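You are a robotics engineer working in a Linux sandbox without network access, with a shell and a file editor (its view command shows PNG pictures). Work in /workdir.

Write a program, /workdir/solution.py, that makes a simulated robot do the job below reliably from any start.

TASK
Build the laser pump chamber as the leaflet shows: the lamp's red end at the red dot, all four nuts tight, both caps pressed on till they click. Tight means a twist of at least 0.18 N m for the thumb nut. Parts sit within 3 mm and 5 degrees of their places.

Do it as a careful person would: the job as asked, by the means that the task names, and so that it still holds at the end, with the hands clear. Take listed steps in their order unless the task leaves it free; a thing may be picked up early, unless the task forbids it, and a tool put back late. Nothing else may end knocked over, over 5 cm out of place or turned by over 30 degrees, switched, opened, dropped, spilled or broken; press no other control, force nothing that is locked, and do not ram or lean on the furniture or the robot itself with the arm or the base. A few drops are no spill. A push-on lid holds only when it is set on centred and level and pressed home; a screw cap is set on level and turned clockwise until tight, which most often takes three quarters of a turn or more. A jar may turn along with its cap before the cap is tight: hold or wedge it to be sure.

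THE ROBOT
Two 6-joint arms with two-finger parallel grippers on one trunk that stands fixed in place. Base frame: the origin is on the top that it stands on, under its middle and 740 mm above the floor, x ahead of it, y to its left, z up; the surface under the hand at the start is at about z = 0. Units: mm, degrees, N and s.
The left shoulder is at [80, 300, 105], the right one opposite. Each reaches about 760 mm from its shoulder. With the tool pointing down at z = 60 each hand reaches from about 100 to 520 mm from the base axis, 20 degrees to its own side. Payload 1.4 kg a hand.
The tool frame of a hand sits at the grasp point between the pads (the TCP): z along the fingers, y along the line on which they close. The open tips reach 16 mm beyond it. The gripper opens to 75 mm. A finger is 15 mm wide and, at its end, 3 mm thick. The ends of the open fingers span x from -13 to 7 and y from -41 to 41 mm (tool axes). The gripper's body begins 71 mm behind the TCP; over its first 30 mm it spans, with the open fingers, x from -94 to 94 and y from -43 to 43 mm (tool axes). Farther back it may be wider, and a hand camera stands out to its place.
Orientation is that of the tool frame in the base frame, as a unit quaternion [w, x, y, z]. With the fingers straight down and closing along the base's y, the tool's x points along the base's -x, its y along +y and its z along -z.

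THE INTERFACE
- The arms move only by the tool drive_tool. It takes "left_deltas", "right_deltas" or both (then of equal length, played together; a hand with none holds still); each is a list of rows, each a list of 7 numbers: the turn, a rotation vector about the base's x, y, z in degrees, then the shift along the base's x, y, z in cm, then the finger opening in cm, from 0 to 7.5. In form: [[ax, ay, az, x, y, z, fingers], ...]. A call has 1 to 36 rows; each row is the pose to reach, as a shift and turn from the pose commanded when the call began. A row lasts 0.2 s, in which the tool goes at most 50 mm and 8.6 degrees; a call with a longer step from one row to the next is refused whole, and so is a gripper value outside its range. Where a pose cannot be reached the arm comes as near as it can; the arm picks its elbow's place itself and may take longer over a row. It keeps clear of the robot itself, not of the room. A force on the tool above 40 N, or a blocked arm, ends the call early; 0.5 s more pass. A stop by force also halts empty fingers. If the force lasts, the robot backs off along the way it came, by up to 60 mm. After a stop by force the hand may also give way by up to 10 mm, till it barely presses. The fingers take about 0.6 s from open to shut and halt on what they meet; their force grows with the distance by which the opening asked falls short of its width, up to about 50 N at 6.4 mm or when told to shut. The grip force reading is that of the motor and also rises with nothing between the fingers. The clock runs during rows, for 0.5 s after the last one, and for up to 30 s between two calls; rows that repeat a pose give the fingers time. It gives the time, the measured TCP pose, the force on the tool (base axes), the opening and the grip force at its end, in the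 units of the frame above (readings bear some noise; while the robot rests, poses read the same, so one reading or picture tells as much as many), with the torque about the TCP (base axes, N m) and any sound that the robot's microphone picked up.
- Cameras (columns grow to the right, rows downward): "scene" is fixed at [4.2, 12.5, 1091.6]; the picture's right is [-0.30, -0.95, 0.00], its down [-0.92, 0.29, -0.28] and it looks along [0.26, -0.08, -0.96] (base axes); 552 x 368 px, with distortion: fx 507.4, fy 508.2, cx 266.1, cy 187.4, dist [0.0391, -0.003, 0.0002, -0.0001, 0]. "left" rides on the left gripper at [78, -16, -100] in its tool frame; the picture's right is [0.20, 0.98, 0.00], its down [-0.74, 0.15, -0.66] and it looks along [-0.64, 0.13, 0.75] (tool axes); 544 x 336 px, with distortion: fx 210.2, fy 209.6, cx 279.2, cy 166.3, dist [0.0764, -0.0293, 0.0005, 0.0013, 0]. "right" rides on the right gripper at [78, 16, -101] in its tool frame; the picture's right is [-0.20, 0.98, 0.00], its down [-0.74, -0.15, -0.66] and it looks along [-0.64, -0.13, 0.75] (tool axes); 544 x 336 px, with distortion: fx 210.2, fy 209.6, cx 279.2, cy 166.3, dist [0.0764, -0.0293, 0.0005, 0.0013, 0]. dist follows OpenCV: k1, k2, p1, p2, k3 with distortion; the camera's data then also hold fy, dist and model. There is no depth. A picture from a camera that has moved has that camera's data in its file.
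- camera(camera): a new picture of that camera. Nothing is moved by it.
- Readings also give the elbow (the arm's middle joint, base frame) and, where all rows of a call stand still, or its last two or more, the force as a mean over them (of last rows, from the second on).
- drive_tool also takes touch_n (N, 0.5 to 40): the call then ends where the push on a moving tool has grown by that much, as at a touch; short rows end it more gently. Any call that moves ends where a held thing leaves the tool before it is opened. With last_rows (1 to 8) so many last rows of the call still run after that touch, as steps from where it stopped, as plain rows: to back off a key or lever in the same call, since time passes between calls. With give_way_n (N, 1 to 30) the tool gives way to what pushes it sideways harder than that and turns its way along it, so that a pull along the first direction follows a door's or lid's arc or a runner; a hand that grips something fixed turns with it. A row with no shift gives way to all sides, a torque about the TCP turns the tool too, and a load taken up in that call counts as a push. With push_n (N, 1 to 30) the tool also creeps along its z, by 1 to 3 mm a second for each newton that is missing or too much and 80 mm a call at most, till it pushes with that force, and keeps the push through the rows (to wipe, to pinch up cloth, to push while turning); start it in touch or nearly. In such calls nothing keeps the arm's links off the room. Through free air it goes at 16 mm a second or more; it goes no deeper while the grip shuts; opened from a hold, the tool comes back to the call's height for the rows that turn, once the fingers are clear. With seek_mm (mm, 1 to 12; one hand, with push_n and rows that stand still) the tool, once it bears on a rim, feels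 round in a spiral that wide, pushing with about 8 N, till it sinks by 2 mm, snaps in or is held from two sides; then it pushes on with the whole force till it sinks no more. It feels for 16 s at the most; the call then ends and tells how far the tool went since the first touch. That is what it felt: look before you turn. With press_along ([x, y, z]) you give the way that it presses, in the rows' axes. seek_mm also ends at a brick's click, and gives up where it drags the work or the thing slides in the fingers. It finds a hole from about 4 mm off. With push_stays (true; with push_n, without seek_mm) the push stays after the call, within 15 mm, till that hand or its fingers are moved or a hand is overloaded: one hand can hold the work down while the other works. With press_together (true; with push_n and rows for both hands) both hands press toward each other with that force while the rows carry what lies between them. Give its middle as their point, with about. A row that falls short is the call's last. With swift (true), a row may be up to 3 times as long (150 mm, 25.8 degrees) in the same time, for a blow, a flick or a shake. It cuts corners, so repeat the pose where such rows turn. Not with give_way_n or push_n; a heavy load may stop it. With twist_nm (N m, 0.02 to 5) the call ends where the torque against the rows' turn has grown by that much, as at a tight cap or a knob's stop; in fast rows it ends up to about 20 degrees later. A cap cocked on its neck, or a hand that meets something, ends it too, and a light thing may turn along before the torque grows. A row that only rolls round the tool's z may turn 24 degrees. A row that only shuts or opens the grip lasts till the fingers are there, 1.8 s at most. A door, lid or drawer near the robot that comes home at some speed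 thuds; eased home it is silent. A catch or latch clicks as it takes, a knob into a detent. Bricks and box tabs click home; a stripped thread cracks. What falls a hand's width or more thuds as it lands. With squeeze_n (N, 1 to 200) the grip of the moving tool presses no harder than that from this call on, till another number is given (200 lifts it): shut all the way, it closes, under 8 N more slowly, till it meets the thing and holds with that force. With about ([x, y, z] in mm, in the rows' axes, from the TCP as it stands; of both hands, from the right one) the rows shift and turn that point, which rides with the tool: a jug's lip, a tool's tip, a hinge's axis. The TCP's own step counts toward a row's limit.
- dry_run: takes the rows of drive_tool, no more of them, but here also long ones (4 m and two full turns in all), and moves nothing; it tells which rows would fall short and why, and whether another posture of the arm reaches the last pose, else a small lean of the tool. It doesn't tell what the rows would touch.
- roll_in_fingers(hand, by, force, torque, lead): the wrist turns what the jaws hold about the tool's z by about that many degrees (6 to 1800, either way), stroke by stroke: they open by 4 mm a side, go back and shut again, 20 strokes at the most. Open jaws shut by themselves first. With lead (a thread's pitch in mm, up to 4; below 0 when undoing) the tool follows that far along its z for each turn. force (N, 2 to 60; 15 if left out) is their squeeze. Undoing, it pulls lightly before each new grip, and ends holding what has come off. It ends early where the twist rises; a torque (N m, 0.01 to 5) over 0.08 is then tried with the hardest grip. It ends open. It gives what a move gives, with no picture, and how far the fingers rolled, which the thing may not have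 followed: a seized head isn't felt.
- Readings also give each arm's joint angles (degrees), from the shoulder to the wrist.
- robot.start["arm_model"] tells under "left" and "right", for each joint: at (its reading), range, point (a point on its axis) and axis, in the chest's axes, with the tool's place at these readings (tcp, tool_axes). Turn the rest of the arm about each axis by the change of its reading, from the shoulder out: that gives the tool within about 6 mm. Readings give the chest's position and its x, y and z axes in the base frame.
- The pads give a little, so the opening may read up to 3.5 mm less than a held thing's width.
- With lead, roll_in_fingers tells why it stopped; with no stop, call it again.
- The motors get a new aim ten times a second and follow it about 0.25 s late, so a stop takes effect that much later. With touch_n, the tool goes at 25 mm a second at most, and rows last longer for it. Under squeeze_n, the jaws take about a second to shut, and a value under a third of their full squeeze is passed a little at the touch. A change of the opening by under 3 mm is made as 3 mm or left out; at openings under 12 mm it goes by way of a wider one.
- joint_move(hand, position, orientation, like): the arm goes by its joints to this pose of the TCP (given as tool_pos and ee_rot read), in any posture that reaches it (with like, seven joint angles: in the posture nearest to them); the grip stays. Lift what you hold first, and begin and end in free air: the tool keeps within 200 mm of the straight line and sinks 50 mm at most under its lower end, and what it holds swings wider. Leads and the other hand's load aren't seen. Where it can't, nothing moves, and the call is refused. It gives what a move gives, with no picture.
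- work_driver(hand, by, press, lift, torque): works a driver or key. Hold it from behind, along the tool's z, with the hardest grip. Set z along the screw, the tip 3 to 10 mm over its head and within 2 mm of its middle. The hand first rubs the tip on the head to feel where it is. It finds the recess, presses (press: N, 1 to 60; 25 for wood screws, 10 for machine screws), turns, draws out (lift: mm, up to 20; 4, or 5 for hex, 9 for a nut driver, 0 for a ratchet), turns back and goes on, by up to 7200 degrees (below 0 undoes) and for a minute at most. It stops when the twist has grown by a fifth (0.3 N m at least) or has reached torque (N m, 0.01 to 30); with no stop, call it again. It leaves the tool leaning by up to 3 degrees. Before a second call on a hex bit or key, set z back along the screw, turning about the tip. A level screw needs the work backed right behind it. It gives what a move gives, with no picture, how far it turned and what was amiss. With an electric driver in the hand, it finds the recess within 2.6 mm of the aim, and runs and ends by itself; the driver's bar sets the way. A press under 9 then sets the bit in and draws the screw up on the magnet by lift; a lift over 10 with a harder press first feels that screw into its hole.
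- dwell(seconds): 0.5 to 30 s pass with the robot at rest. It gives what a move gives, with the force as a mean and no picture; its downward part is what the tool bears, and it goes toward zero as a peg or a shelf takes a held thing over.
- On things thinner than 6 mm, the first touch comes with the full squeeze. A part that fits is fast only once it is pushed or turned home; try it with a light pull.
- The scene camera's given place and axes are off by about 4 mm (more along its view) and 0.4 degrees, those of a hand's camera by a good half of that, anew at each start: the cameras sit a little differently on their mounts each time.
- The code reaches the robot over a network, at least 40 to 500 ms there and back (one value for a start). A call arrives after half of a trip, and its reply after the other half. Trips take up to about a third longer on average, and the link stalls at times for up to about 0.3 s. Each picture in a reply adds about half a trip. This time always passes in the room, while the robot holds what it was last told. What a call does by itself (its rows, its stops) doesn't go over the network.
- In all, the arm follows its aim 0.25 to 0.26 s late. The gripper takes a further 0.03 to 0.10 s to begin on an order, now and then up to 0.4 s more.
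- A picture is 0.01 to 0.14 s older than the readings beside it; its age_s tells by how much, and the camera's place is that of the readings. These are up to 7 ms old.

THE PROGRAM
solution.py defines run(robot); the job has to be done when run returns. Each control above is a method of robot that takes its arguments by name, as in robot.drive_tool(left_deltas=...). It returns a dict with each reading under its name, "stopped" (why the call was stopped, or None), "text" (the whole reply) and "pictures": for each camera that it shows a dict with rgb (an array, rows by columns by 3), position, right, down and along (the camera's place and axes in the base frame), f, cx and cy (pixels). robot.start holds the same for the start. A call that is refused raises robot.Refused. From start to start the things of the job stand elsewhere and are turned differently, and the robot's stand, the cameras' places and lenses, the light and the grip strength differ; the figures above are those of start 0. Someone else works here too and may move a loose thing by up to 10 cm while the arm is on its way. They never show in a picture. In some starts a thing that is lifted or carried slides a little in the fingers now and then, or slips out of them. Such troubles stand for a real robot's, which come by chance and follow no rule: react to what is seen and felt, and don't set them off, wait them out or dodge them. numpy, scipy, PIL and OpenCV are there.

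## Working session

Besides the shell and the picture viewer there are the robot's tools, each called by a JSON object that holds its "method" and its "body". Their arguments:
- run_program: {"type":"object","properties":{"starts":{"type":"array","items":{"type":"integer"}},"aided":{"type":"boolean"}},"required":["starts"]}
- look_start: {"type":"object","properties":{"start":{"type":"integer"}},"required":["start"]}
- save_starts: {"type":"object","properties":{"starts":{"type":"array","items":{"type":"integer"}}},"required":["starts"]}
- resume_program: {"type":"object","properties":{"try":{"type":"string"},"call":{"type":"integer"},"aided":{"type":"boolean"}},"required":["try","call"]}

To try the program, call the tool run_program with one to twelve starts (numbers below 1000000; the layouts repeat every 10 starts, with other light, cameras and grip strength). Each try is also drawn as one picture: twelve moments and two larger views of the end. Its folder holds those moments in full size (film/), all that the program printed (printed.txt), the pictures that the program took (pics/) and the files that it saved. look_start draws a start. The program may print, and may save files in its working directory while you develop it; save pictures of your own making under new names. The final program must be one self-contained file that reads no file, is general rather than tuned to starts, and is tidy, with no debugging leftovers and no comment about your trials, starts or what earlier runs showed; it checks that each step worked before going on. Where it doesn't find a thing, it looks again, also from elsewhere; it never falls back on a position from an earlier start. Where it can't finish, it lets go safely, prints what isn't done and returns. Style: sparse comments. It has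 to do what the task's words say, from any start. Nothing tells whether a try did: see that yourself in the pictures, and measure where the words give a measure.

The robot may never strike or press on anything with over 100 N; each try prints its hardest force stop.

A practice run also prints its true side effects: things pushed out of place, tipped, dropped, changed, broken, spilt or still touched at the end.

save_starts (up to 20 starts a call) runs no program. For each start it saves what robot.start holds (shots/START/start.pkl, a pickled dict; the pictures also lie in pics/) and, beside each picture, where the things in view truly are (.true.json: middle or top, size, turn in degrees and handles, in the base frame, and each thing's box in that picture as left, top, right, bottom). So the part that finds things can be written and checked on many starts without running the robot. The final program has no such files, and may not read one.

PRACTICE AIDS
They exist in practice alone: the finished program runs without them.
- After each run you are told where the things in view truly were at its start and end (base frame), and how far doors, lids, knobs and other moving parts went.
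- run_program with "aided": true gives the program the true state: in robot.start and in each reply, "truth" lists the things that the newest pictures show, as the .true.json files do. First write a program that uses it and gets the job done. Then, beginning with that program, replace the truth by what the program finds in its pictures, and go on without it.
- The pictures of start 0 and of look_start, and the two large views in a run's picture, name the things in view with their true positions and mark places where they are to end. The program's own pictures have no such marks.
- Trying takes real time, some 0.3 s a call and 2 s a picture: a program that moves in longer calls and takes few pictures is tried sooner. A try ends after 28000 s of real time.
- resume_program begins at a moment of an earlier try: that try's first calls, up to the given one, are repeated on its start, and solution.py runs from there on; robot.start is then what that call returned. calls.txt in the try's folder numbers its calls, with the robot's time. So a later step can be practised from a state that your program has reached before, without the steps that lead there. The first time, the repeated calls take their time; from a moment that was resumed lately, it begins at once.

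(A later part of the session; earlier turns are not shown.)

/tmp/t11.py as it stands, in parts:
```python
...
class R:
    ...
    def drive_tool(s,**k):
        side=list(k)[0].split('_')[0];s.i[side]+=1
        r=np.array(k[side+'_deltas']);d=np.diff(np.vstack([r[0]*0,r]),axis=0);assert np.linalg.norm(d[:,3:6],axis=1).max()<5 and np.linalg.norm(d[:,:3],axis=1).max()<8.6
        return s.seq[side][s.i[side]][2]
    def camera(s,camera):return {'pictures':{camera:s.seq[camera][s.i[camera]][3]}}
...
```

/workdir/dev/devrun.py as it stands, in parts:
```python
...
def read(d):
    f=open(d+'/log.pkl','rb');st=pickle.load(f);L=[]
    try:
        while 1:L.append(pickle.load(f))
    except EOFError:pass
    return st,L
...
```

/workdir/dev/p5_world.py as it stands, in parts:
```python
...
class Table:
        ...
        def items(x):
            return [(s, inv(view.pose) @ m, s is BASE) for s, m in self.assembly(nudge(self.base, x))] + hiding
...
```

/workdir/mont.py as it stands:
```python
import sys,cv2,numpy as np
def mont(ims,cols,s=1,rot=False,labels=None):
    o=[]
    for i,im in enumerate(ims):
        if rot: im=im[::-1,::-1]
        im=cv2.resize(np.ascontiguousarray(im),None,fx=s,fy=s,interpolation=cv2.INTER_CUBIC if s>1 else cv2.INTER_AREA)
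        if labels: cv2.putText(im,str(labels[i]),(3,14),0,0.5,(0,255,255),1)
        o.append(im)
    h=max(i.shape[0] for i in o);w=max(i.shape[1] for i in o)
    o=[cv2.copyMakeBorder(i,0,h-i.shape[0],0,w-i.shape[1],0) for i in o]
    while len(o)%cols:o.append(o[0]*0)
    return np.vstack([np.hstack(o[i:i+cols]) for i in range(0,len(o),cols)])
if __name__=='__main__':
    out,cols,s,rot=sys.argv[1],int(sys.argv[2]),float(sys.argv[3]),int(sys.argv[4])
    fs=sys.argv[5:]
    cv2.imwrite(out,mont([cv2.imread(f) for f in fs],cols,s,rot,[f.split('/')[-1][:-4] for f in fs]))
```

```bash
cd /workdir; cat dev/p4_arm.py dev/p5_world.py
```

```text
# ---------------------------------------------------------------- arms

class Retry(Exception):
    """A step went wrong in a way that another go may mend."""


class Arm(Chain):
    """Moves one hand. Poses are where the tool truly is, as far as that has been learnt."""

    def __init__(self, robot, side):
        super().__init__(robot.start, side)
        self.robot, self.side = robot, side
        self.sign = 1 if side == 'left' else -1
        self.q = self.home.copy()
        self.opening = 75.0
        self.kind = self.held = self.grey = None
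        self.take(robot.start)
        picture = robot.start['pictures'][side]
        axes = Rotation.from_matrix(np.array([picture['right'], picture['down'], picture['along']]).T)
        self.mount = inv(self.read) @ frame(axes.as_matrix(), picture['position'])

    def take(self, reply):
        w, x, y, z = reply[self.side + '_ee_rot']
        self.read = frame(Rotation.from_quat([x, y, z, w]).as_matrix(), reply[self.side + '_tool_pos'])
        rough = np.array(reply[self.side + '_joint angles'])[self.joints]
        motors = self.solve([self.read], self.nominal, rough, margin=-20)[0][0]
        self.q = np.clip(self.q, motors - self.PLAY, motors + self.PLAY)
        self.gap = reply[self.side + '_finger_gap']
        self.force = np.array(reply[self.side + '_contact_force'])
        self.stopped, self.text = reply['stopped'], reply['text']

    @property
    def pose(self):
        return self.actual([self.q])[0][0]

    def play(self, path, speed=30, hold=1, **options):
        """Drives through rows of joint angles at about speed mm a row."""
        path = np.vstack([self.q, path])
        frames = self.nominal(path)[0]
        steps = offset(frames[:-1], frames[1:])
        cost = np.maximum(np.linalg.norm(steps[:, :3], axis=1) / speed, np.linalg.norm(steps[:, 3:], axis=1) / 6)
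        done = np.r_[0, np.cumsum(cost + 1e-6)]
        n = math.ceil(done[-1] * 1.25)
        t = np.arange(1, n + 1) / n
        t = done[-1] * (t - 0.24 * np.sin(2 * math.pi * t) / (2 * math.pi))
        rows = np.array([np.interp(t, done, joint) for joint in path.T]).T
        for i in range(0, n, 30):
            piece = rows[i:i + 30]
            lead = self.PLAY * np.tanh(np.diff(np.vstack([self.q, piece]), axis=0) / 0.05)
            deltas = list(offset(self.read, self.nominal(piece + lead)[0]))
            self.send(deltas + deltas[-1:] * hold, **options)
            self.q = piece[-1] - 2 * lead[-1]
            self.take(self.reply)
            if self.stopped:
                break

    def send(self, deltas, **options):
        rows = [[*map(float, d[3:]), *map(float, d[:3] / 10), self.opening / 10] for d in deltas]
        self.reply = self.robot.drive_tool(**{self.side + '_deltas': rows}, **options)

    def line(self, goal, speed=20, **options):
        """Goes straight to a pose; the tool leans if it has to."""
        start = self.pose
        step = offset(start, goal)
        n = 1 + int(norm(step) / 15)
        path = self.solve([nudge(start, step * (i + 1) / n) for i in range(n)], start=self.q, firmness=2, margin=1.5)[0]
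        self.play(path, speed, **options)

    def settle(self, goal, within=0.5, tries=4):
        for _ in range(tries):
            miss = offset(self.pose, goal)
            if norm(miss[:2]) < within and abs(miss[2]) < 2 * within and norm(miss[3:]) < 1.2 * within:
                break
            self.line(goal)

    def grip(self, opening, **options):
        self.opening = float(min(opening, 75))
        self.send([np.zeros(6)] * 3, **options)
        self.take(self.reply)

    def look(self):
        view = View(self.robot.camera(camera=self.side)['pictures'][self.side])
        view.q, view.gap = self.q, self.gap
        if self.grey is not None:
            self.prepare(view)
        return view

    def prepare(self, view):
        view.pose = self.actual([view.q])[0][0] @ self.mount
        view.free &= ~view.silhouette(hand_solids(view.gap), inv(self.mount), 3)
        view.classify(self.grey)

    def find_mount(self, views):
        """Fits the camera's place on the hand to the fingers, which stand out in the mean of the pictures."""
        view = copy.copy(views[0])
        view.image = np.mean([v.image for v in views], 0)
        fingers = finger_edges(75)
        starts = [(0, 0, 0)] + list(itertools.product((-2.5, 2.5), repeat=3))
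        x, share = max((view.fit(lambda x: [(fingers, inv(nudge(self.mount, x)), True)], [2.5] * 3 + [0.15] * 3,
                                 (10, 6, 4, 3, 2, 2), [*s, 0, 0, 0]) for s in starts), key=lambda r: r[1])
        if share > 0.6:
            self.mount = nudge(self.mount, x)


# ---------------------------------------------------------------- the table

class Seat:
    """A place in the assembly, in the base's frame; found is where its part was last seen."""

    def __init__(self, kind, x, y, z, name=''):
        self.kind, self.local, self.found = kind, at(x, y, z), None
        self.name = f'{name} {kind.name}'.strip()


class Table:
    """Where the base, the loose parts and the obstacles are."""

    def __init__(self):
        self.base, self.floating = None, True
        self.leaflet = 520.0
        self.sightings = []  # (quality, kind, pose)
        self.rests = []
        self.random = np.random.default_rng(0)
        sides = (('right', -54), ('left', 54))
        self.seats = [Seat(SADDLE, 0, y, 0, side) for side, y in sides]
        self.seats += [Seat(FLAT, 0, 0, 0), Seat(ROD, 13, 0, 23.5), Seat(LAMP, -13, 0, 23.5), Seat(ARCH, 0, 0, 10)]
        self.seats += [Seat(CLAMP, 0, y, 24, side) for side, y in sides] + [Seat(COVER, 0, 0, 42)]
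        self.seats += [Seat(NUT, x, y, 50, f"{'far' if x > 0 else 'near'} {'left' if y > 0 else 'right'}") for x, y in STUDS]
        self.seats += [Seat(kind, *SPOTS[colour]) for colour, kind in CAPS.items()]

    def assembly(self, base=None):
        base = self.base if base is None else base
        return [(BASE, base)] + [(s.kind.shape, base @ s.found) for s in self.seats if s.found is not None]

    def loose(self):
        """The best sightings that fit together, no more of a kind than are still to be built in."""
        chosen = []
        for _, kind, pose in sorted(self.sightings, key=lambda s: -s[0]):
            wanted = sum(s.kind is kind and s.found is None for s in self.seats)
            if sum(k is kind for k, _ in chosen) < wanted and not any(overlap(kind, pose, *c) for c in chosen):
                chosen.append((kind, pose))
        return chosen

    def forget(self, kind, pose):
        self.sightings = [s for s in self.sightings if not overlap(kind, pose, *s[1:])]

    def find_base(self, arm, view):
        """Finds the base from scratch by its blue and its orange disc."""
        fits = []
        for blue, orange in itertools.product(view.blobs('blue', PLATE), view.blobs('orange', PLATE)):
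            d = blue - orange
            if abs(norm(d) - 214) < 30 and d[1] > 0:
                guess = at(*(blue + orange) / 2, math.degrees(math.atan2(-d[0], d[1]))) @ at(-30, 0)
                x, share = self.best_fit(view, lambda x: [(BASE, inv(view.pose) @ nudge(guess, x), True)],
                                         np.array([6, 6, 6, 3.5, 3.5, 3]), 40, (12, 8, 5, 3, 2, 2))
                fits.append((share, nudge(guess, x)))
        share, seen = max(fits, key=lambda f: f[0], default=(0, None))
        if share > 0.5:
            if self.base is None:
                self.base = at(*seen[:2, 3], PLATE, yaw_of(seen))
            self.learn(arm, view, seen)
        return share > 0.5

    def best_fit(self, view, items, sigma, tries, reaches=(6, 4, 3, 2), enough=0.68):
        best = (np.zeros(len(sigma)), 0.0)
        for i in range(tries):
            start = self.random.normal(size=len(sigma)) * sigma * 0.6 * (i > 0)
            best = max(best, view.fit(items, sigma, reaches, start), key=lambda r: r[1])
            if best[1] > enough:
                break
        return view.fit(items, sigma, (2,), best[0])

    def learn(self, arm, view, seen):
        in_tool = arm.mount @ inv(view.pose) @ seen
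        self.base = arm.learn(view.q, in_tool, self.base, 100 if self.floating else 1e-3)
        tool = arm.actual([view.q])[0][0]
        view.pose = tool @ arm.mount
        return tool @ in_tool

    def sight_base(self, arm, view, slack=1.0, extra=()):
        """Improves the arm's model from the base, if that is in view. Returns the base as seen."""
        hiding = [(shape, inv(view.pose) @ m, False) for shape, m in extra]
        if arm.kind:
            hiding.append((arm.kind.shape, inv(arm.mount) @ arm.held, False))

        def items(x):
            return [(s, inv(view.pose) @ m, s is BASE) for s, m in self.assembly(nudge(self.base, x))] + hiding
        now = items(np.zeros(6))
        if len(view.outline(BASE, now[0][1], [o[:2] for o in now[1:]])[0]) < 70 or norm(now[0][1][:3, 3]) > 300:
            return None
        x, share = self.best_fit(view, items, slack * np.array([2, 2, 2, 0.6, 0.6, 0.5]), 5, enough=0.6)
        note('base', share, x)
        return self.learn(arm, view, nudge(self.base, x)) if share > 0.45 else None

    def find_leaflet(self, views):
        feet = []
        for view in views:
            white = view.from_above(view.colours['grey'] | view.colours['white'], 0)
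            rows = np.flatnonzero(((white > 0.7).sum(1) * CELL > 130) & (GRID[:, 0, 0] > self.base[0, 3] + 130))
            feet += list(GRID[rows[:1], 0, 0])
        if feet:
            self.leaflet = float(np.percentile(feet, 25))

    def scan(self, view, kinds=None):
        """Takes up the loose parts that a picture shows, and drops the sightings that it belies."""
        view = copy.copy(view)
        camera = inv(view.pose)
        view.free = view.free & ~view.silhouette([corners((self.leaflet, -330, 0), (800, 290, 0))], camera)
        for shape, m in self.assembly():
            view.hide(shape, camera @ m)
        found = []
        for kind in kinds or dict.fromkeys(s.kind for s in self.seats if s.found is None):
            for guess in view.search(kind, at(0, 0, 20 if kind.axis == 1 else 0), 6 if kind is NUT else 3):
                x, share = view.fit(lambda x: [(kind.shape, camera @ nudge(guess, x), True)],
                                    [5, 5, 1.5, 0.3, 0.3, 6], (6, 4, 3, 2))
                pose = nudge(guess, x)
                quality = share * np.prod(view.filling(kind, camera @ pose))
                if quality > 0.27:
                    found.append((quality * min(1, 270 / norm(pose[:3, 3] - view.pose[:3, 3])), kind, pose))
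        fresh = []
        for quality, kind, pose in sorted(found, key=lambda f: -f[0] * len(f[1].points) ** 0.15):
            if view.filling(kind, camera @ pose)[0] > 0.4:
                fresh.append((quality, kind, pose))
                view.hide(kind.shape, camera @ pose)
        for sighting in self.sightings:
            seen, right = view.filling(sighting[1], camera @ sighting[2])
            if seen < 0.6 or right > 0.3 or norm(sighting[2][:3, 3] - view.pose[:3, 3]) > 350:
                fresh.append(sighting)
        self.sightings = fresh

    def heights(self, without=None, floor=0.0):
        """A map of what stands on the table, in millimetre cells."""
        x, y = np.ogrid[0:800, -600:600]
        top = np.where((y > -330) & (y < 290), np.maximum(floor, 1.3 * (x - self.leaflet)), floor).astype(np.float32)
        things = [(k.shape, m) for k, m in self.loose() if without is None or not overlap(k, m, *without)]
        for shape, m in self.assembly() + things:
            for _, points in shape.solids:
                points = apply(m, points)
                lo, hi = np.clip([points[:, :2].min(0), points[:, :2].max(0) + 2] + MAP_ORIGIN, 0, top.shape).astype(int)
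                patch = np.zeros(hi - lo, np.float32)
                hull = cv2.convexHull((8 * (points[:, :2] + MAP_ORIGIN - lo)[:, ::-1]).astype(np.int32))
                if patch.size:
                    cv2.fillConvexPoly(patch, hull, points[:, 2].max(), shift=3)
                    np.maximum(top[lo[0]:hi[0], lo[1]:hi[1]], patch, out=top[lo[0]:hi[0], lo[1]:hi[1]])
        return top


MAP_ORIGIN = np.array([0, 600])


def overlap(kind_a, a, kind_b, b):
    def covers(kind, m, other):
        return (np.abs(apply(inv(m), other[:3, 3])[:2]) < np.abs(kind.points[:, :2]).max(0) + 4).all()
    return covers(kind_a, a, b) or covers(kind_b, b, a)


def widened(heights, by):
    return cv2.dilate(heights, cv2.getStructuringElement(cv2.MORPH_ELLIPSE, (2 * by + 1,) * 2))


def headroom(heights, poses, points):
    """How far the lowest of the points stands over the map, for each of the poses."""
    world = points @ poses[:, :3, :3].transpose(0, 2, 1) + poses[:, None, :3, 3]
    cells = np.clip((world[..., :2] + MAP_ORIGIN).round(), 0, np.array(heights.shape) - 1).astype(int)
    return (world[..., 2] - heights[cells[..., 0], cells[..., 1]]).min(1)
```

```bash
cd /workdir; cat dev/p6_job.py dev/devrun.py rp.sh
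```

```text
# ---------------------------------------------------------------- the job

SURVEY = [(385, 280, 118, 0, 3), (225, 260, 140, 0, -3), (225, 130, 135, 0, 0), (335, 54, 115, 0, 3),
          (335, 40, 114, 40, 0), (335, 70, 115, -90, 8), (345, 0, 115, -45, 12), (420, 60, 125, -20, 12), (430, 220, 130, 0, 15)]
PARK = (330, 340, 125, 0, 0)
LEANS = (0, 5, 10, 15, 20, 25, 30, -8, -16)


def station(arm, x, y, z, yaw, pitch):
    return tool_pose(x, arm.sign * y, z, arm.sign * yaw, pitch)


class Job:
    def __init__(self, robot):
        self.robot = robot
        self.table = Table()
        self.arms = [Arm(robot, 'right'), Arm(robot, 'left')]

    def survey(self):
        table = self.table
        seen = []
        for arm in self.arms:
            views = []
            for place in SURVEY:
                arm.line(station(arm, *place), 35)
                views.append(arm.look())
            arm.line(station(arm, *PARK), 35)
            arm.find_mount(views)
            arm.grey = np.log(np.median(views[1].image) + 4)
            for view in views:
                arm.prepare(view)
            views = views[3:] + views[:3]
            table.floating = table.base is None
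            if not any(table.find_base(arm, view) for view in views[:3]):
                raise Retry('the base was not found')
            for view in views[1:]:
                arm.prepare(view)
                table.sight_base(arm, view, 1.5)
            table.floating = False

            def colour(box, m):
                return np.log(4 + np.median(np.vstack(
                    [v.image[v.free & v.silhouette([box], inv(v.pose) @ m)] for v in views]), 0))
            plate = colour(corners((-25, -95, 0), (25, 95, 0)), table.base)
            arm.grey = plate - plate.mean() + colour(corners((150, -420, 0), (510, 370, 0)), np.eye(4)).mean()
            for view in views:
                arm.prepare(view)
            seen += views
        table.find_leaflet(seen)
        for view in seen:
            table.scan(view)
        note('world', table.base[:3, 3], table.leaflet, [(k.name, m[:3, 3].round().tolist(), round(yaw_of(m))) for k, m in table.loose()])

    # ------------------------------------------------------------ moving about

    def travel(self, arm, goal, opening=None):
        """Goes to a pose by the lowest way that clears everything."""
        for other in self.arms:
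            if other is not arm and other.sign * other.pose[1, 3] < 300:
                self.park(other)
        self.go(arm, goal, opening)

    def park(self, arm):
        self.go(arm, station(arm, *PARK))

    def go(self, arm, goal, opening=None):
        end = arm.solve([goal], firmness=1)[0][0]
        points = hand_points(round(max(arm.gap, opening or 0)))
        if arm.kind:
            points = np.vstack([points, apply(arm.held, arm.kind.points)])
        heights = widened(self.table.heights(floor=28), 11)
        step = offset(arm.pose, goal)
        qs = np.linspace(arm.q, end, 3 + int(norm(step[:3]) / 12 + np.abs(end - arm.q).max() / 5))
        ground = arm.actual(qs)[0]
        lifts = np.zeros(len(qs))
        apart = np.abs(np.subtract.outer(*[np.arange(len(qs))] * 2))
        for _ in range(5):
            path = arm.solve([raised(m, z) for m, z in zip(ground, lifts)], start=end, firmness=0.5)[0]
            short = 9 - headroom(heights, arm.actual(path)[0], points)
            if short.max() < 1:
                break
            lifts = np.maximum(lifts, (lifts + short - 7 * np.maximum(apart - 2, 0)).max(1))
        rise = arm.solve([raised(ground[0], z) for z in np.linspace(0, lifts[0], 4)[1:]], start=arm.q, firmness=0.5)[0]
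        fall = arm.solve([raised(ground[-1], z) for z in np.linspace(lifts[-1], 0, 4)[1:]], start=end, firmness=0.5)[0]
        arm.opening = float(opening or arm.opening)
        arm.play(np.vstack([rise, path, fall]), 32)
        if arm.stopped:
            raise Retry(f'the {arm.side} arm was stopped on its way: {arm.stopped}')

    # ------------------------------------------------------------ planning

    def costs(self, arm, tools, rise, gap, maps):
        """What speaks against each tool pose: joints near their limits, or little room for the hand."""
        cost = np.zeros(len(tools))
        for poses in (tools, raised(tools, rise)):
            q, miss = arm.solve(poses)
            margin = np.minimum(q - arm.low, arm.high - q).min(1)
            cost += np.where(miss > 0.2, np.inf, 0.7 * np.maximum(0, 8 - margin) + np.abs(q[:, 5]) / 150)
        for heights, price in zip(maps, (np.inf, 5, 2, 1)):
            open_ = np.flatnonzero(np.isfinite(cost))
            cost[open_] += np.where(headroom(heights, tools[open_], hand_points(gap)) < 1.5, price, 0)
        return cost

    def plan(self, kind, pose, goal, entry):
        """The best way to take a part from pose to goal: (cost, arm, width, tool at pose, tool at goal)."""
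        heights = self.table.heights((kind, pose))
        maps = [widened(heights, by) for by in (1, 2, 4, 7)]
        best = (np.inf,)
        for arm, (index, (point, yaw, width)) in itertools.product(self.arms, enumerate(kind.grips)):
            leans = [(lean, flip) for lean in LEANS for flip in ((0, 180) if len(kind.spins) == 1 or point[0] else (0,))]
            grasps = np.array([at(*point) @ tool_pose(0, 0, 5.5 * abs(math.sin(math.radians(lean))), yaw + flip, lean)
                               @ at(0, 0, -16) for lean, flip in leans])
            total = np.array([0.15 * abs(lean) + 0.3 * index for lean, _ in leans])
            choice = []
            for place, rise, gap in ((pose, 30, width + 16), (goal, entry + 7, width + 7)):
                tools = place @ np.array(kind.spins) @ grasps[:, None]
                cost = self.costs(arm, tools.reshape(-1, 4, 4), rise, gap, maps).reshape(len(grasps), -1)
                total += cost.min(1) + abs(place[1, 3] - 300 * arm.sign) / 200
                choice.append(tools[np.arange(len(tools)), cost.argmin(1)])
            i = total.argmin()
            if total[i] < best[0]:
                best = (total[i], arm, width, choice[0][i], choice[1][i], leans[i], point)
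        return best

    # ------------------------------------------------------------ picking and placing

    def refit(self, view, kind, pose, sigma, others=(), tries=4):
        """Fits a part near where it is thought to be. Returns its pose and how well the picture agrees."""
        camera = inv(view.pose)
        hiding = [(shape, camera @ m, False) for shape, m in others]
        x, share = self.table.best_fit(view, lambda x: [(kind.shape, camera @ nudge(pose, x), True)] + hiding,
                                       np.array(sigma, float), tries)
        seen, right = view.filling(kind, camera @ nudge(pose, x))
        note('refit', kind.name, share, seen, right, x)
        shot(view, [(kind.shape, camera @ nudge(pose, x), True)] + hiding)
        return nudge(pose, x), share if right > 0.2 or seen < 0.15 else 0

    def pick(self, arm, kind, pose, width, tool):
        table = self.table
        grasp = inv(pose) @ tool
        self.travel(arm, raised(tool, 38), min(75, width + 30))
        view = arm.look()
        table.sight_base(arm, view)
        found, share = self.refit(view, kind, pose, [4, 4, 1.5, 0.4, 0.4, 3], table.assembly())
        if share < 0.4:
            table.forget(kind, pose)
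            table.scan(view)
            raise Retry(f'the {kind.name} is not where it was')
        pose = kind.align(found, pose)
        arm.opening = float(width + 16)
        arm.line(raised(pose @ grasp, 24))
        arm.line(raised(pose @ grasp, 1), touch_n=12)
        note('down', offset(arm.pose, pose @ grasp), arm.stopped, arm.force)
        view = arm.look()
        found, share = self.refit(view, kind, pose, [1.5, 1.5, 1, 0.3, 0.3, 1], table.assembly())
        if share < 0.35:
            table.forget(kind, pose)
            raise Retry(f'the {kind.name} is not between the fingers')
        pose = kind.align(found, pose)
        arm.settle(pose @ grasp, 0.8, 2)
        note('settled', offset(arm.pose, pose @ grasp), arm.stopped, arm.force)
        arm.grip(0, squeeze_n=kind.squeeze)
        note('gripped', arm.gap, arm.reply[arm.side + '_grip_force'], arm.stopped, arm.force)
        table.forget(kind, pose)
        arm.kind, arm.held = kind, inv(arm.pose) @ pose
        arm.held = nudge(arm.held, offset(arm.held, inv(grasp)) * [0, 1, 0, 1, 0, 1])
        arm.line(raised(arm.pose, 28))
        self.check_hold(arm, arm.look())

    def check_hold(self, arm, view):
        kind, camera = arm.kind, inv(arm.mount)
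        x, share = self.table.best_fit(view, lambda x: [(kind.shape, camera @ nudge(arm.held, x), True)],
                                       np.array([1, 0.5, 0.7, 0.6, 1.5, 0.6]), 4)
        note('hold', kind.name, share, x, view.filling(kind, camera @ nudge(arm.held, x)), arm.gap)
        shot(view, [(kind.shape, camera @ nudge(arm.held, x), True)])
        arm.held = nudge(arm.held, x)

    def place(self, arm, seat, tool):
        table, kind = self.table, seat.kind
        local = kind.align(seat.local, inv(table.base) @ tool @ arm.held)
        base = table.base
        self.travel(arm, raised(base @ local @ inv(arm.held), kind.entry + 8))
        for height in (4, 2.5):
            view = arm.look()
            self.check_hold(arm, view)
            seen = table.sight_base(arm, view)
            base = base if seen is None else seen
            goal = base @ local @ inv(arm.held)
            note('hover', offset(arm.pose, goal))
            arm.settle(raised(goal, kind.entry + height), 0.4)
            note('hover', offset(arm.pose, goal))
        for height in (kind.entry - 5, 0):
            arm.line(raised(goal, height), touch_n=12)
            note('lower', offset(arm.pose, goal), arm.stopped, arm.force)
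        pose = arm.pose @ arm.held
        arm.grip(arm.gap + 9, squeeze_n=200)
        arm.kind = None
        note('open', offset(arm.pose, goal), arm.stopped, arm.force)
        arm.line(raised(arm.pose, kind.entry + 12))
        arm.grip(75)
        view = arm.look()
        seen = table.sight_base(arm, view, extra=[(kind.shape, pose)])
        base = base if seen is None else seen
        found, share = self.refit(view, kind, base @ local, [1.5, 1.5, 2, 1, 1, 1], table.assembly(base))
        seat.found = inv(base) @ found
        note('placed', seat.name, share, offset(local, seat.found))

    def install(self, seat):
        table = self.table
        for _ in range(3):
            try:
                plans = [(self.plan(kind, pose, table.base @ seat.local, kind.entry), pose)
                         for kind, pose in table.loose() if kind is seat.kind]
                plan, pose = min(plans, key=lambda p: p[0][0])
                note('plan', seat.name, plan[0], *([plan[1].side, plan[5:], yaw_of(plan[3]), yaw_of(plan[4])] if len(plan) > 1 else []))
                _, arm, width, take, put = plan[:5]
                self.pick(arm, seat.kind, pose, width, take)
                self.place(arm, seat, put)
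                return
            except Retry as trouble:
                print(f'{seat.name}: {trouble}')


def run(robot):
    job = Job(robot)
    job.survey()
    for seat in job.table.seats[:9]:
        job.install(seat)
    for arm in job.arms:
        job.park(arm)
"""dev wrapper: loads the pieces, logs every call for offline replay"""
import sys,glob,pickle,time,os,traceback,numpy as np,cv2
sys.path.insert(0,'/workdir/dev');sys.path.insert(0,'/workdir')
G={'__name__':'job'};N=[0]
np.set_printoptions(suppress=True,linewidth=220,precision=2)
def fmt(a):
    if isinstance(a,(float,np.floating)):return f'{a:.2f}'
    if isinstance(a,np.ndarray):return '['+' '.join(f'{x:.1f}' for x in a.ravel())+']'
    if isinstance(a,tuple):return '('+' '.join(fmt(x) for x in a)+')'
    return str(a)
LOG=[]
def note(*a):LOG.append(f'#{N[0]} '+' '.join(fmt(x) for x in a))
def draw(v,items,sc=2):
    im=cv2.resize(v.image.clip(0,255).astype(np.uint8),None,fx=sc,fy=sc,interpolation=cv2.INTER_CUBIC)
    for i,(sh,m,f) in enumerate(items):
        if f:
            p,px,n=v.outline(sh,m,[o[:2] for o in items[:i]+items[i+1:]])
            if len(p)==0:continue
            e,w=v.snap(px,n,2)
            for a,ee,ww in zip(px,e,w):
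                c=(0,255,0) if ww>.4 and abs(ee)<.6 else (255,0,0) if ww>.4 else (0,120,255)
                cv2.circle(im,tuple(int(t) for t in ((a+.5)*sc-.5).round()),1,c,-1)
    return im[::-1,::-1,::-1]
SHOT=[None]
def shot(v,items):
    if SHOT[0]:cv2.imwrite(f'{SHOT[0]}/{N[0]:04d}_{len(LOG)}.jpg',draw(v,items))
G.update(note=note,shot=shot,print=lambda *a:(note('PRINT',*a),print(*a)))
def load(extra=None):
    for f in sorted(glob.glob('/workdir/dev/p[0-9]_*.py'))+([extra] if extra else []):exec(compile(open(f).read(),f,'exec'),G)
class Rec:
    def __init__(s,r):
        s.r=r;s.start=r.start;s.Refused=r.Refused;s.f=open('log.pkl','wb');pickle.dump(dict(r.start),s.f)
    def __getattr__(s,name):
        def call(**k):
            N[0]+=1
            try:o=getattr(s.r,name)(**k)
            except s.Refused as e:pickle.dump((name,k,str(e)),s.f);note('REFUSED',e);raise
            pickle.dump((name,k,dict(o)),s.f);s.f.flush();return o
        return call
def read(d):
    f=open(d+'/log.pkl','rb');st=pickle.load(f);L=[]
    try:
        while 1:L.append(pickle.load(f))
    except EOFError:pass
    return st,L
class End(BaseException):pass
class Replay:
    class Refused(Exception):pass
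    def __init__(s,d,upto=1e9):s.start,s.L=read(d);s.upto=upto
    def __getattr__(s,name):
        def call(**k):
            if N[0]>=min(len(s.L),s.upto) or s.L[N[0]][0]!=name:raise End()
            o=s.L[N[0]][2];N[0]+=1
            if isinstance(o,str):raise s.Refused(o)
            return o
        return call
def main(robot,extra=None):
    load(extra);t=time.process_time()
    try:G['run'](Rec(robot))
    except Exception:note(traceback.format_exc());print(traceback.format_exc()[-600:])
    finally:note('cpu',time.process_time()-t);open('notes.txt','w').write('\n'.join(LOG)+'\n')
if __name__=='__main__':
    load();os.system('rm -rf /tmp/shots;mkdir -p /tmp/shots');SHOT[0]='/tmp/shots'
    try:G['run'](Replay(sys.argv[1],int(sys.argv[2]) if len(sys.argv)>2 else 1e9))
    except End:pass
    finally:open('/tmp/notes.txt','w').write('\n'.join(LOG)+'\n')
#!/bin/bash
# rp.sh rundir from to : replay and show shots between calls
export OMP_NUM_THREADS=1; python3 dev/devrun.py runs/$1 $3 >/dev/null 2>&1
F=$(ls /tmp/shots/* | awk -F'[/_]' -v a=$2 -v b=$3 '$4+0>=a && $4+0<=b'); echo $F | wc -w
python3 mont.py v/a.png ${4:-3} ${5:-0.5} 0 $F
```

```bash
cd /workdir; ls runs; cat runs/007*/notes.txt | cut -c1-220 | head -80
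```

```text
002_start3
003_start0
004_start18
005_start0
005_start1
005_start17
005_start18
005_start19
005_start2
005_start3
005_start4
005_start5
005_start6
006_start18
007_start18
#19 base 0.81 [-1.3 0.3 0.3 0.0 0.3 0.1]
#19 base 0.88 [-0.2 -0.5 0.6 0.2 0.1 -0.0]
#19 base 0.85 [-1.3 -0.5 -0.6 -0.1 0.1 -0.2]
#19 base 0.79 [-0.3 0.7 -0.3 -0.1 0.6 -0.2]
#38 base 0.86 [-0.6 -1.1 1.2 -0.4 -0.0 0.2]
#38 base 0.74 [1.4 -1.1 0.8 -0.1 0.1 0.0]
#38 base 0.79 [0.7 1.1 -1.0 0.2 0.0 0.1]
#38 base 0.70 [-0.0 0.3 -0.1 0.1 0.2 0.4]
#38 world [337.8 1.9 20.2] 542.00 [('saddle', [211.0, -101.0, -0.0], 159), ('arched reflector', [473.0, 325.0, -0.0], 94), ('saddle', [237.0, -180.0, -2.0], 168), ('orange cap', [450.0, 112.0, -1.0], 0), ('thumb nut', [4
#38 plan right saddle 2.84 right ((0 0) (0 0 7)) -12.42 -1.15
#40 base 0.86 [0.9 -0.2 0.3 -0.1 -0.5 0.0]
#40 refit saddle 0.94 1.00 0.76 [0.5 2.1 1.0 -0.0 -0.2 -0.1]
#42 down [0.9 -0.6 0.8 -0.1 0.0 0.2] None [-0.4 -0.2 0.7]
#43 refit saddle 0.88 1.00 0.42 [-0.1 -0.2 0.1 -0.0 -0.0 -0.0]
#44 settled [0.6 -0.1 0.9 -0.1 -0.0 -0.1] None [-0.8 -0.4 0.4]
#45 gripped 17.60 42.90 None [-0.4 0.2 1.1]
#47 hold saddle 0.88 [0.2 0.0 0.1 -0.2 0.1 0.2] (0.58 0.56) 17.60
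#49 hold saddle 0.89 [-0.0 0.0 0.0 -0.1 -0.0 0.1] (0.58 0.60) 17.60
#49 base 0.88 [-1.1 -0.1 -0.4 -0.0 0.2 0.1]
#49 hover [0.3 0.5 -68.8 -0.2 0.6 0.2]
#53 hover [-0.7 -1.2 -63.3 -0.1 0.0 0.1]
#54 hold saddle 0.90 [-0.0 -0.0 0.0 0.0 -0.0 -0.0] (0.58 0.57) 17.60
#54 base 0.86 [-0.3 0.4 0.8 0.0 -0.0 0.0]
#54 hover [-0.6 -0.9 -62.3 -0.1 -0.0 0.0]
#58 hover [0.0 0.2 -63.1 -0.1 0.0 0.1]
#59 lower [-1.4 0.0 -56.5 -0.2 0.3 -0.0] None [0.3 -0.7 -0.9]
#60 lower [0.5 1.1 -46.3 -0.4 0.2 -0.2] stopped in row 2 (right hand): the force on the tool changed by as much as was asked; the commanded pose now lies on the row's line, as far along as the tool got [-2.0 -2.0 -2.1]
#61 open [0.3 0.9 -46.6 -0.3 0.3 -0.1] None [-1.3 -1.0 -0.7]
#64 base 0.90 [0.7 0.5 -1.1 -0.1 -0.1 0.1]
#64 refit saddle 0.36 1.00 0.88 [3.1 -1.5 0.8 0.3 0.8 -0.2]
#64 placed right saddle 0.36 [3.1 -1.5 0.8 0.2 0.8 -0.2]
#64 plan left saddle 4.32 left ((0 0) (0 0 7)) -20.64 -1.15
#67 base 0.27 [-0.4 -1.5 1.9 0.8 -0.4 -0.4]
#67 refit saddle 0.16 0.24 0.19 [-0.9 1.8 -0.3 -0.0 0.0 -0.2]
#67 PRINT left saddle: the saddle is not where it was
#67 Traceback (most recent call last):
  File "/workdir/dev/devrun.py", line 59, in main
    try:G['run'](Rec(robot))
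        ~~~~~~~~^^^^^^^^^^^^
  File "/workdir/dev/p6_job.py", line 230, in run
    job.install(seat)
    ~~~~~~~~~~~^^^^^^
  File "/workdir/dev/p6_job.py", line 216, in install
    plan, pose = min(plans, key=lambda p: p[0][0])
                 ~~~^^^^^^^^^^^^^^^^^^^^^^^^^^^^^^
ValueError: min() iterable argument is empty

#67 cpu 11.21
```

```bash
cd /workdir; cat dev/lab.py; cat > /tmp/d1.py <<'E'
import sys;sys.path.insert(0,'/workdir/dev')
import devrun,numpy as np
st,L=devrun.read(sys.argv[1])
a,b=int(sys.argv[2]),int(sys.argv[3])
np.set_printoptions(suppress=True,linewidth=220,precision=1)
for i,(n,k,r) in enumerate(L,1):
    if a<=i<=b:
        if isinstance(r,str): print(i,n,'REFUSED',r);continue
        if n=='camera':print(i,'camera',k);continue
        side='left' if 'left_deltas' in k or k.get('hand')=='left' else 'right'
        rows=k.get(side+'_deltas')
        print(i,n,side,len(rows) if rows else '',np.array(rows[-1]) if rows else '',{x:y for x,y in k.items() if 'deltas' not in x},'t',r['clock'],'pos',np.array(r[side+'_tool_pos']),'F',np.array(r[side+'_contact_force']),'M',r[side+'_moment'],'gap',r[side+'_finger_gap'],'q',np.array(r[side+'_joint angles']) if len(sys.argv)>4 else '',r['stopped'] or '')
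        if len(sys.argv)>4 and sys.argv[4]=='t':print('    ',r['text'][:int(sys.argv[5]) if len(sys.argv)>5 else 300].replace('\n',' | '))
E
python3 /tmp/d1.py runs/007* 48 80 q | cut -c1-330
```

```text
import sys,glob,pickle,time
sys.path.insert(0,'/workdir/dev');sys.path.insert(0,'/workdir')
for f in sorted(glob.glob('/workdir/dev/p[0-9]_*.py')):exec(compile(open(f).read(),f,'exec'))
from mont import mont
np.set_printoptions(suppress=True,linewidth=200,precision=2)
S=[0,1,2,3,4,5,6,17,18,19]
def tool(r,side):q=r[side+'_ee_rot'];return frame(Rotation.from_quat([*q[1:],q[0]]).as_matrix(),r[side+'_tool_pos'])
def cam(p):return frame(Rotation.from_matrix(np.array([p['right'],p['down'],p['along']]).T).as_matrix(),p['position'])
def draw(v,items,sc=2,col=(255,255,0)):
    im=cv2.resize(v.image.clip(0,255).astype(np.uint8),None,fx=sc,fy=sc,interpolation=cv2.INTER_CUBIC)
    for i,(sh,m,f) in enumerate(items):
        if f:
            p,px,n=v.outline(sh,m,[o[:2] for o in items[:i]+items[i+1:]])
            if len(p)==0:continue
            e,w=v.snap(px,n,2)
            for a,ee,ww in zip(px,e,w):
                c=(0,255,0) if ww>.4 and abs(ee)<.6 else (255,0,0) if ww>.4 else (0,120,255)
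                cv2.circle(im,tuple(int(t) for t in ((a+.5)*sc-.5).round()),0 if sc<3 else 1,c,-1)
    return im[...,::-1]
48 drive_tool right 9 [ 0.6 -0.2 11.7  9.8 12.7  6.4  0. ] {} t 95.1 pos [330.1 -53.1 112. ] F [-2.3 -1.8 -2.1] M [-0.01, -0.02, 0.0] gap 17.6 q [37.1 28.2  0.  72.5 78.8 87.6 37.9] 
49 camera {'camera': 'right'}
50 drive_tool right 2 [-0.2  0.8  0.   0.1 -0.  -0.6  0. ] {} t 97.3 pos [330.6 -53.2 106.2] F [-1.8 -0.6 -1.8] M [-0.04, 0.01, -0.04] gap 17.6 q [37.  29.2  0.  72.5 78.6 87.5 37.6] 
51 drive_tool right 2 [ 0.4 -0.2 -0.2  0.1 -0.   0.   0. ] {} t 98.7 pos [331.4 -53.  106.8] F [-1.5 -1.3 -1.3] M [-0.01, 0.0, 0.01] gap 17.6 q [36.9 29.2  0.  72.3 78.6 87.3 37.5] 
52 drive_tool right 2 [-0.1 -0.2 -0.3 -0.  -0.1 -0.   0. ] {} t 100.1 pos [332.4 -52.3 106.1] F [ 0.8 -0.1  0.2] M [0.01, 0.01, 0.0] gap 17.6 q [36.9 29.2  0.  72.5 78.2 87.3 37.9] 
53 drive_tool right 2 [-0.1  0.1  0.2 -0.1 -0.2  0.   0. ] {} t 101.5 pos [332.3 -52.5 105.9] F [0.2 0.6 0.2] M [0.02, -0.01, 0.02] gap 17.6 q [36.8 29.2  0.  72.5 78.3 87.3 37.8] 
54 camera {'camera': 'right'}
55 drive_tool right 2 [ 0.  -0.1  0.1 -0.1 -0.1  0.   0. ] {} t 103.6 pos [330.8 -54.3 104.4] F [3.1 1.8 0.1] M [0.0, 0.04, -0.02] gap 17.6 q [36.8 28.7  0.  73.5 77.8 87.3 37.4] 
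56 drive_tool right 2 [ 0.1 -0.2 -0.2 -0.   0.2  0.2  0. ] {} t 105.0 pos [330.1 -53.8 105.1] F [-0.2 -0.2 -1.6] M [-0.01, -0.04, 0.0] gap 17.6 q [36.9 28.8  0.  73.3 78.1 87.3 37.8] 
57 drive_tool right 2 [ 0.  -0.1  0.1  0.   0.1  0.   0. ] {} t 106.4 pos [330.7 -52.1 106.3] F [-0.5 -1.4 -0.4] M [-0.02, 0.01, 0.04] gap 17.6 q [37.  28.8  0.  73.  78.  87.3 37.9] 
58 drive_tool right 2 [-0.2  0.2  0.2 -0.  -0.  -0.1  0. ] {} t 107.8 pos [330.3 -52.6 106.7] F [-0.5 -0.6 -2.3] M [0.03, 0.02, -0.02] gap 17.6 q [37.  28.8  0.  72.9 78.2 87.3 37.7] 
59 drive_tool right 2 [-0.1  0.   0.   0.   0.  -0.9  0. ] {'touch_n': 12} t 109.3 pos [331.7 -52.4 100.1] F [ 0.3 -0.7 -0.9] M [0.0, 0.02, -0.01] gap 17.6 q [37.  28.8  0.  74.3 76.6 87.3 37.6] 
60 drive_tool right 5 [-0.2  0.3 -0.2 -0.1 -0.  -5.7  0. ] {'touch_n': 12} t 111.5 pos [330.4 -54.   91. ] F [-2.  -2.  -2.1] M [0.03, 0.03, 0.01] gap 17.6 q [36.7 28.1  0.  77.5 73.9 87.  37.4] stopped in row 2 (right hand): the force on the tool changed by as much as was asked; the commanded pose now lies on the row's line, as
61 drive_tool right 3 [0.  0.  0.  0.  0.  0.  2.7] {'squeeze_n': 200} t 113.3 pos [330.3 -53.5  90.2] F [-1.3 -1.  -0.7] M [0.04, -0.05, -0.01] gap 26.6 q [36.9 28.4  0.  77.3 74.  87.3 37.6] 
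62 drive_tool right 6 [ 2.2 -2.2 -0.3 -0.  -0.1  7.   2.7] {} t 115.5 pos [331.1 -53.8 156.2] F [-0.5  0.2 -0.8] M [0.01, -0.01, 0.02] gap 26.6 q [36.8 27.8  0.  62.7 87.  87.2 37.8] 
63 drive_tool right 3 [0.  0.  0.  0.  0.  0.  7.5] {} t 117.5 pos [330.9 -54.1 159.9] F [-1.8 -1.2 -0.4] M [-0.01, -0.02, 0.0] gap 74.9 q [36.7 27.4  0.  62.5 87.2 87.1 37.8] 
64 camera {'camera': 'right'}
65 drive_tool right 13 [ -1.5   0.1   1.1   0.2 -28.7  -3.5   7.5] {} t 122.2 pos [ 332.2 -341.1  123.8] F [1.6 0.3 0.5] M [-0.06, 0.03, -0.04] gap 74.9 q [-8.7 10.1  0.  93.8 76.1 87.5 -8.6] 
66 drive_tool left 22 [ -1.5   2.5 -21.8 -12.3 -44.8  -6.3   4.8] {} t 127.5 pos [286.5 -26.9 104.8] F [14.1 17.3 14.2] M [-0.27, -0.16, 0.48] gap 46.1 q [ 58.4  40.7   0.   54.1  87.8 107.3  40.9] 
67 camera {'camera': 'left'}
```

```bash
cd /workdir; cat > /tmp/z1.py <<'E'
import sys;sys.path.insert(0,'/workdir/dev')
import devrun,numpy as np,cv2
st,L=devrun.read('runs/007_start18')
ims=[]
for i in (54,64):
    p=list(L[i-1][2]['pictures'].values())[0]
    ims.append(cv2.resize(p['rgb'][::-1,::-1,::-1][60:300,100:440],None,fx=2.6,fy=2.6,interpolation=cv2.INTER_CUBIC))
cv2.imwrite('v/a.png',np.vstack(ims))
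for t in L[63][2]['truth']:
    if 'saddle' in str(t) or 'base' in str(t) or 'stud' in str(t):print(t)
E
python3 /tmp/z1.py; cat runs/007*/calls.txt | sed -n 58,64p | cut -c1-200
```

```text
{'name': 'tube saddle', 'centre': [206.0, -105.0, 12.0], 'size': [18.0, 92.0, 24.0], 'yaw': -109.0, 'tilt': 0, 'foot_top_z': [0.0, 24.0]}
{'name': 'tube saddle', 'centre': [332.0, -55.0, 79.0], 'size': [18.0, 92.0, 24.0], 'yaw': -90.0, 'tilt': 1, 'foot_top_z': [67.0, 92.0]}
58 107.8 s drive_tool
59 109.3 s drive_tool
60 111.5 s drive_tool
61 113.3 s drive_tool
62 115.5 s drive_tool
63 117.5 s drive_tool
64 117.9 s camera
```

View /workdir/v/a.png

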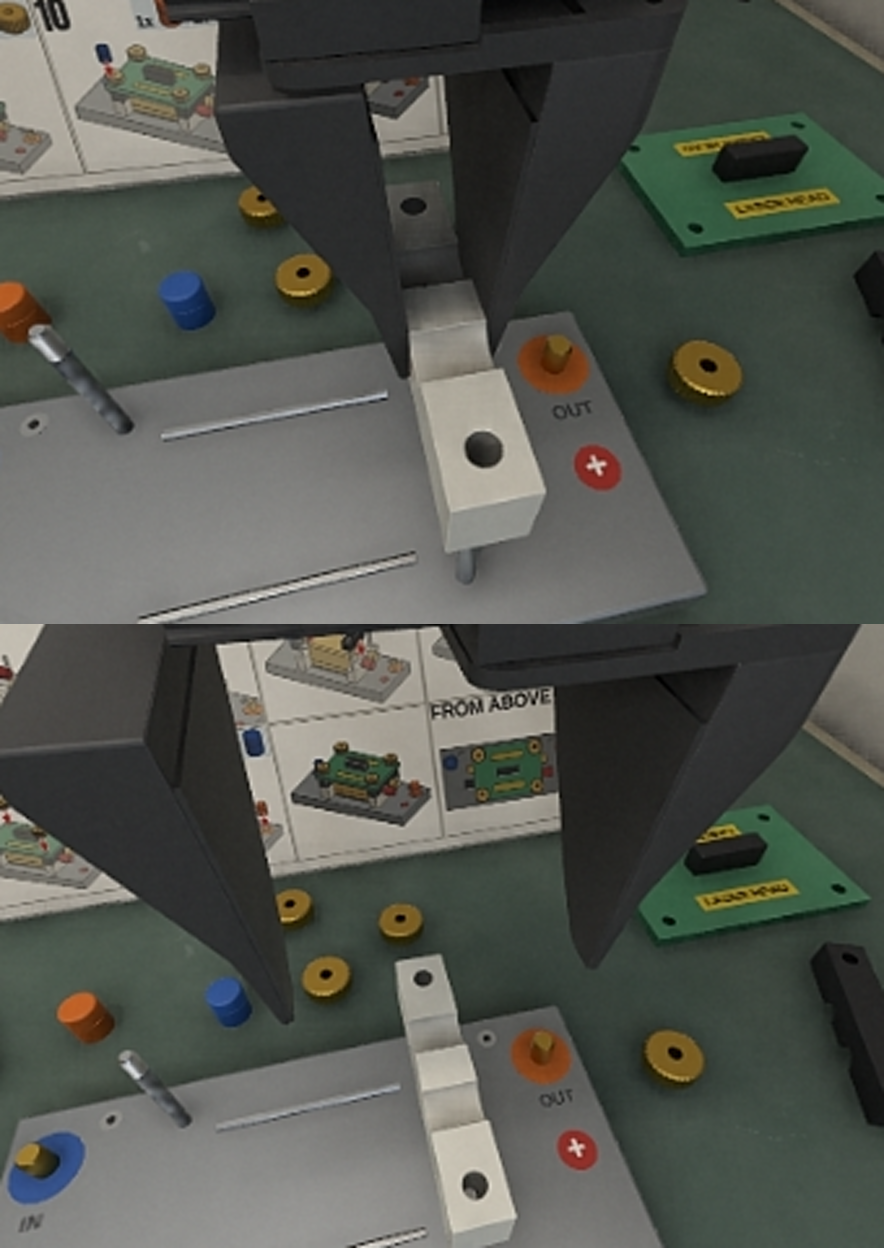

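```bash
cd /workdir
cp /tmp/d1.py dev/d1.py
cat > solution.py <<'E'
import numpy as np,math
def run(robot):
    def show(t,r):print(t,r['right_tool_pos'],r['right_contact_force'],r['right_moment'],r['stopped'],'|',r['text'][:0])
    def rows(L):return [[0,0,0,x/10,y/10,z/10,0] for x,y,z in L]
    show('start',robot.start)
    for i in range(4):
        show('down3',robot.drive_tool(right_deltas=rows([(0,0,-3)]*3)))
    r=robot.drive_tool(right_deltas=rows([(0,0,0)]*3),push_n=6,seek_mm=3)
    show('seek',r);print(r['text'])
    r=robot.camera(camera='right')
E
```

```text
(no output)
```

{"method": "resume_program", "body": {"try": "007_start18", "call": 60, "aided": true}}

```text
start 18: the program ran to its end; ended at 129 s after 6 calls; force stops 0; side effects: head saddle is still touched; picture: runs/008_start18/film.png
truly, at the start (base frame, mm): tube saddle middle [206.0, -105.0, 12.0], turned -109.0 degrees; tube clamp middle [349.0, -267.0, 9.0], turned -113.0 degrees; tube saddle middle [235.0, -182.0, 12.0], turned -101.0 degrees; tube clamp middle [335.0, -345.0, 9.0], turned -122.0 degrees; flat reflector middle [449.0, 198.0, 7.0], turned 28.0 degrees; arched reflector middle [461.0, 327.0, 15.0], turned 5.0 degrees; laser rod middle [339.0, 270.0, 20.0], turned -104.0 degrees; arc lamp middle [292.0, 281.0, 20.0], turned -104.0 degrees; chamber cover middle [471.0, -267.0, 13.0], turned -90.0 degrees; thumb nut middle [496.0, 6.0, 8.0], turned -105.0 degrees; thumb nut middle [437.0, -11.0, 8.0], turned -92.0 degrees; thumb nut middle [468.0, -58.0, 8.0], turned -82.0 degrees; thumb nut middle [353.0, -170.0, 8.0], turned -58.0 degrees; blue port cap middle [434.0, 41.0, 11.0], turned -105.0 degrees; orange port cap middle [442.0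, 112.0, 11.0], turned -99.0 degrees; tube rest middle [316.0, 275.0, 10.0], turned -104.0 degrees
truly, at the end (base frame, mm): tube saddle middle [206.0, -105.0, 12.0], turned -109.0 degrees; tube clamp middle [349.0, -267.0, 9.0], turned -113.0 degrees; tube saddle middle [333.0, -54.0, 36.0], turned -90.0 degrees; tube clamp middle [335.0, -345.0, 9.0], turned -122.0 degrees; flat reflector middle [449.0, 198.0, 7.0], turned 28.0 degrees; arched reflector middle [461.0, 327.0, 15.0], turned 5.0 degrees; laser rod middle [339.0, 270.0, 20.0], turned -104.0 degrees; arc lamp middle [292.0, 281.0, 20.0], turned -104.0 degrees; chamber cover middle [471.0, -267.0, 13.0], turned -90.0 degrees; thumb nut middle [496.0, 6.0, 8.0], turned -105.0 degrees; thumb nut middle [437.0, -11.0, 8.0], turned -92.0 degrees; thumb nut middle [468.0, -58.0, 8.0], turned -82.0 degrees; thumb nut middle [353.0, -170.0, 8.0], turned -58.0 degrees; blue port cap middle [434.0, 41.0, 11.0], turned -105.0 degrees; orange port cap middle [442.0, 112.0, 11.0], turned -99.0 degrees; tube rest middle [316.0, 275.0, 10.0], turned -104.0 degrees
start [330.4, -54.0, 91.1] [-3.2, -2.3, -2.4] [0.05, 0.02, -0.02] stopped in row 2 (right hand): the force on the tool changed by as much as was asked; the commanded pose now lies on the row's line, as far along as the tool got | 
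down3 [330.6, -53.1, 89.6] [0.2, -0.6, 1.2] [0.01, 0.05, 0.02] None | 
down3 [330.5, -52.9, 89.6] [1.6, 0.1, 3.6] [-0.05, 0.11, -0.01] None | 
down3 [330.4, -52.7, 89.4] [2.1, 1.5, 4.8] [-0.04, 0.04, -0.01] None | 
down3 [330.3, -52.7, 89.4] [3.1, 1.0, 6.4] [-0.09, 0.25, 0.03] None | 
seek [330.5, -52.0, 46.0] [0.3, 0.2, -0.6] [-0.04, 0.04, 0.0] stopped in row 3 (right hand): it sank and bears again, or is held from two sides; the commanded pose is now the measured one | 
clock: 128.2
left_tool_pos: [328.9, 343.2, 124.4]
left_ee_rot: [0.002, -0.004, 1.0, 0.003]
left_contact_force: [-0.1, -0.6, 0.4]
left_mean force: [0.11, -0.05, 0.09]
left_moment: [0.03, 0.01, -0.01]
left_finger_gap: 74.9
left_grip_force: 0.0
left_joint angles: [-7.8, 9.3, 0.0, 94.5, 75.9, 90.2, -7.4]
left_elbow: [122.0, 308.9, 366.1]
right_tool_pos: [330.5, -52.0, 46.0]
right_ee_rot: [0.014, 0.009, 1.0, 0.023]
right_contact_force: [0.3, 0.2, -0.6]
right_mean force: [2.15, 0.04, 5.39]
right_moment: [-0.04, 0.04, 0.0]
right_finger_gap: 17.6
right_grip_force: 42.1
right_joint angles: [37.7, 27.3, 0.0, 88.4, 61.4, 88.9, 38.8]
right_elbow: [172.1, -214.1, 340.0]
right joints allow a turn about the tool's z of: [80.0, -160.0]
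the right tool went since the first touch: [0.5, 0.8, -43.8]
chest position: [-0.1, 0.0, 104.9]
chest axes: [[1.0, 0.0, 0.0], [0.0, 1.0, 0.0], [0.0, 0.0, 1.0]]
stopped in row 3 (right hand): it sank and bears again, or is held from two sides; the commanded pose is now the measured one
```

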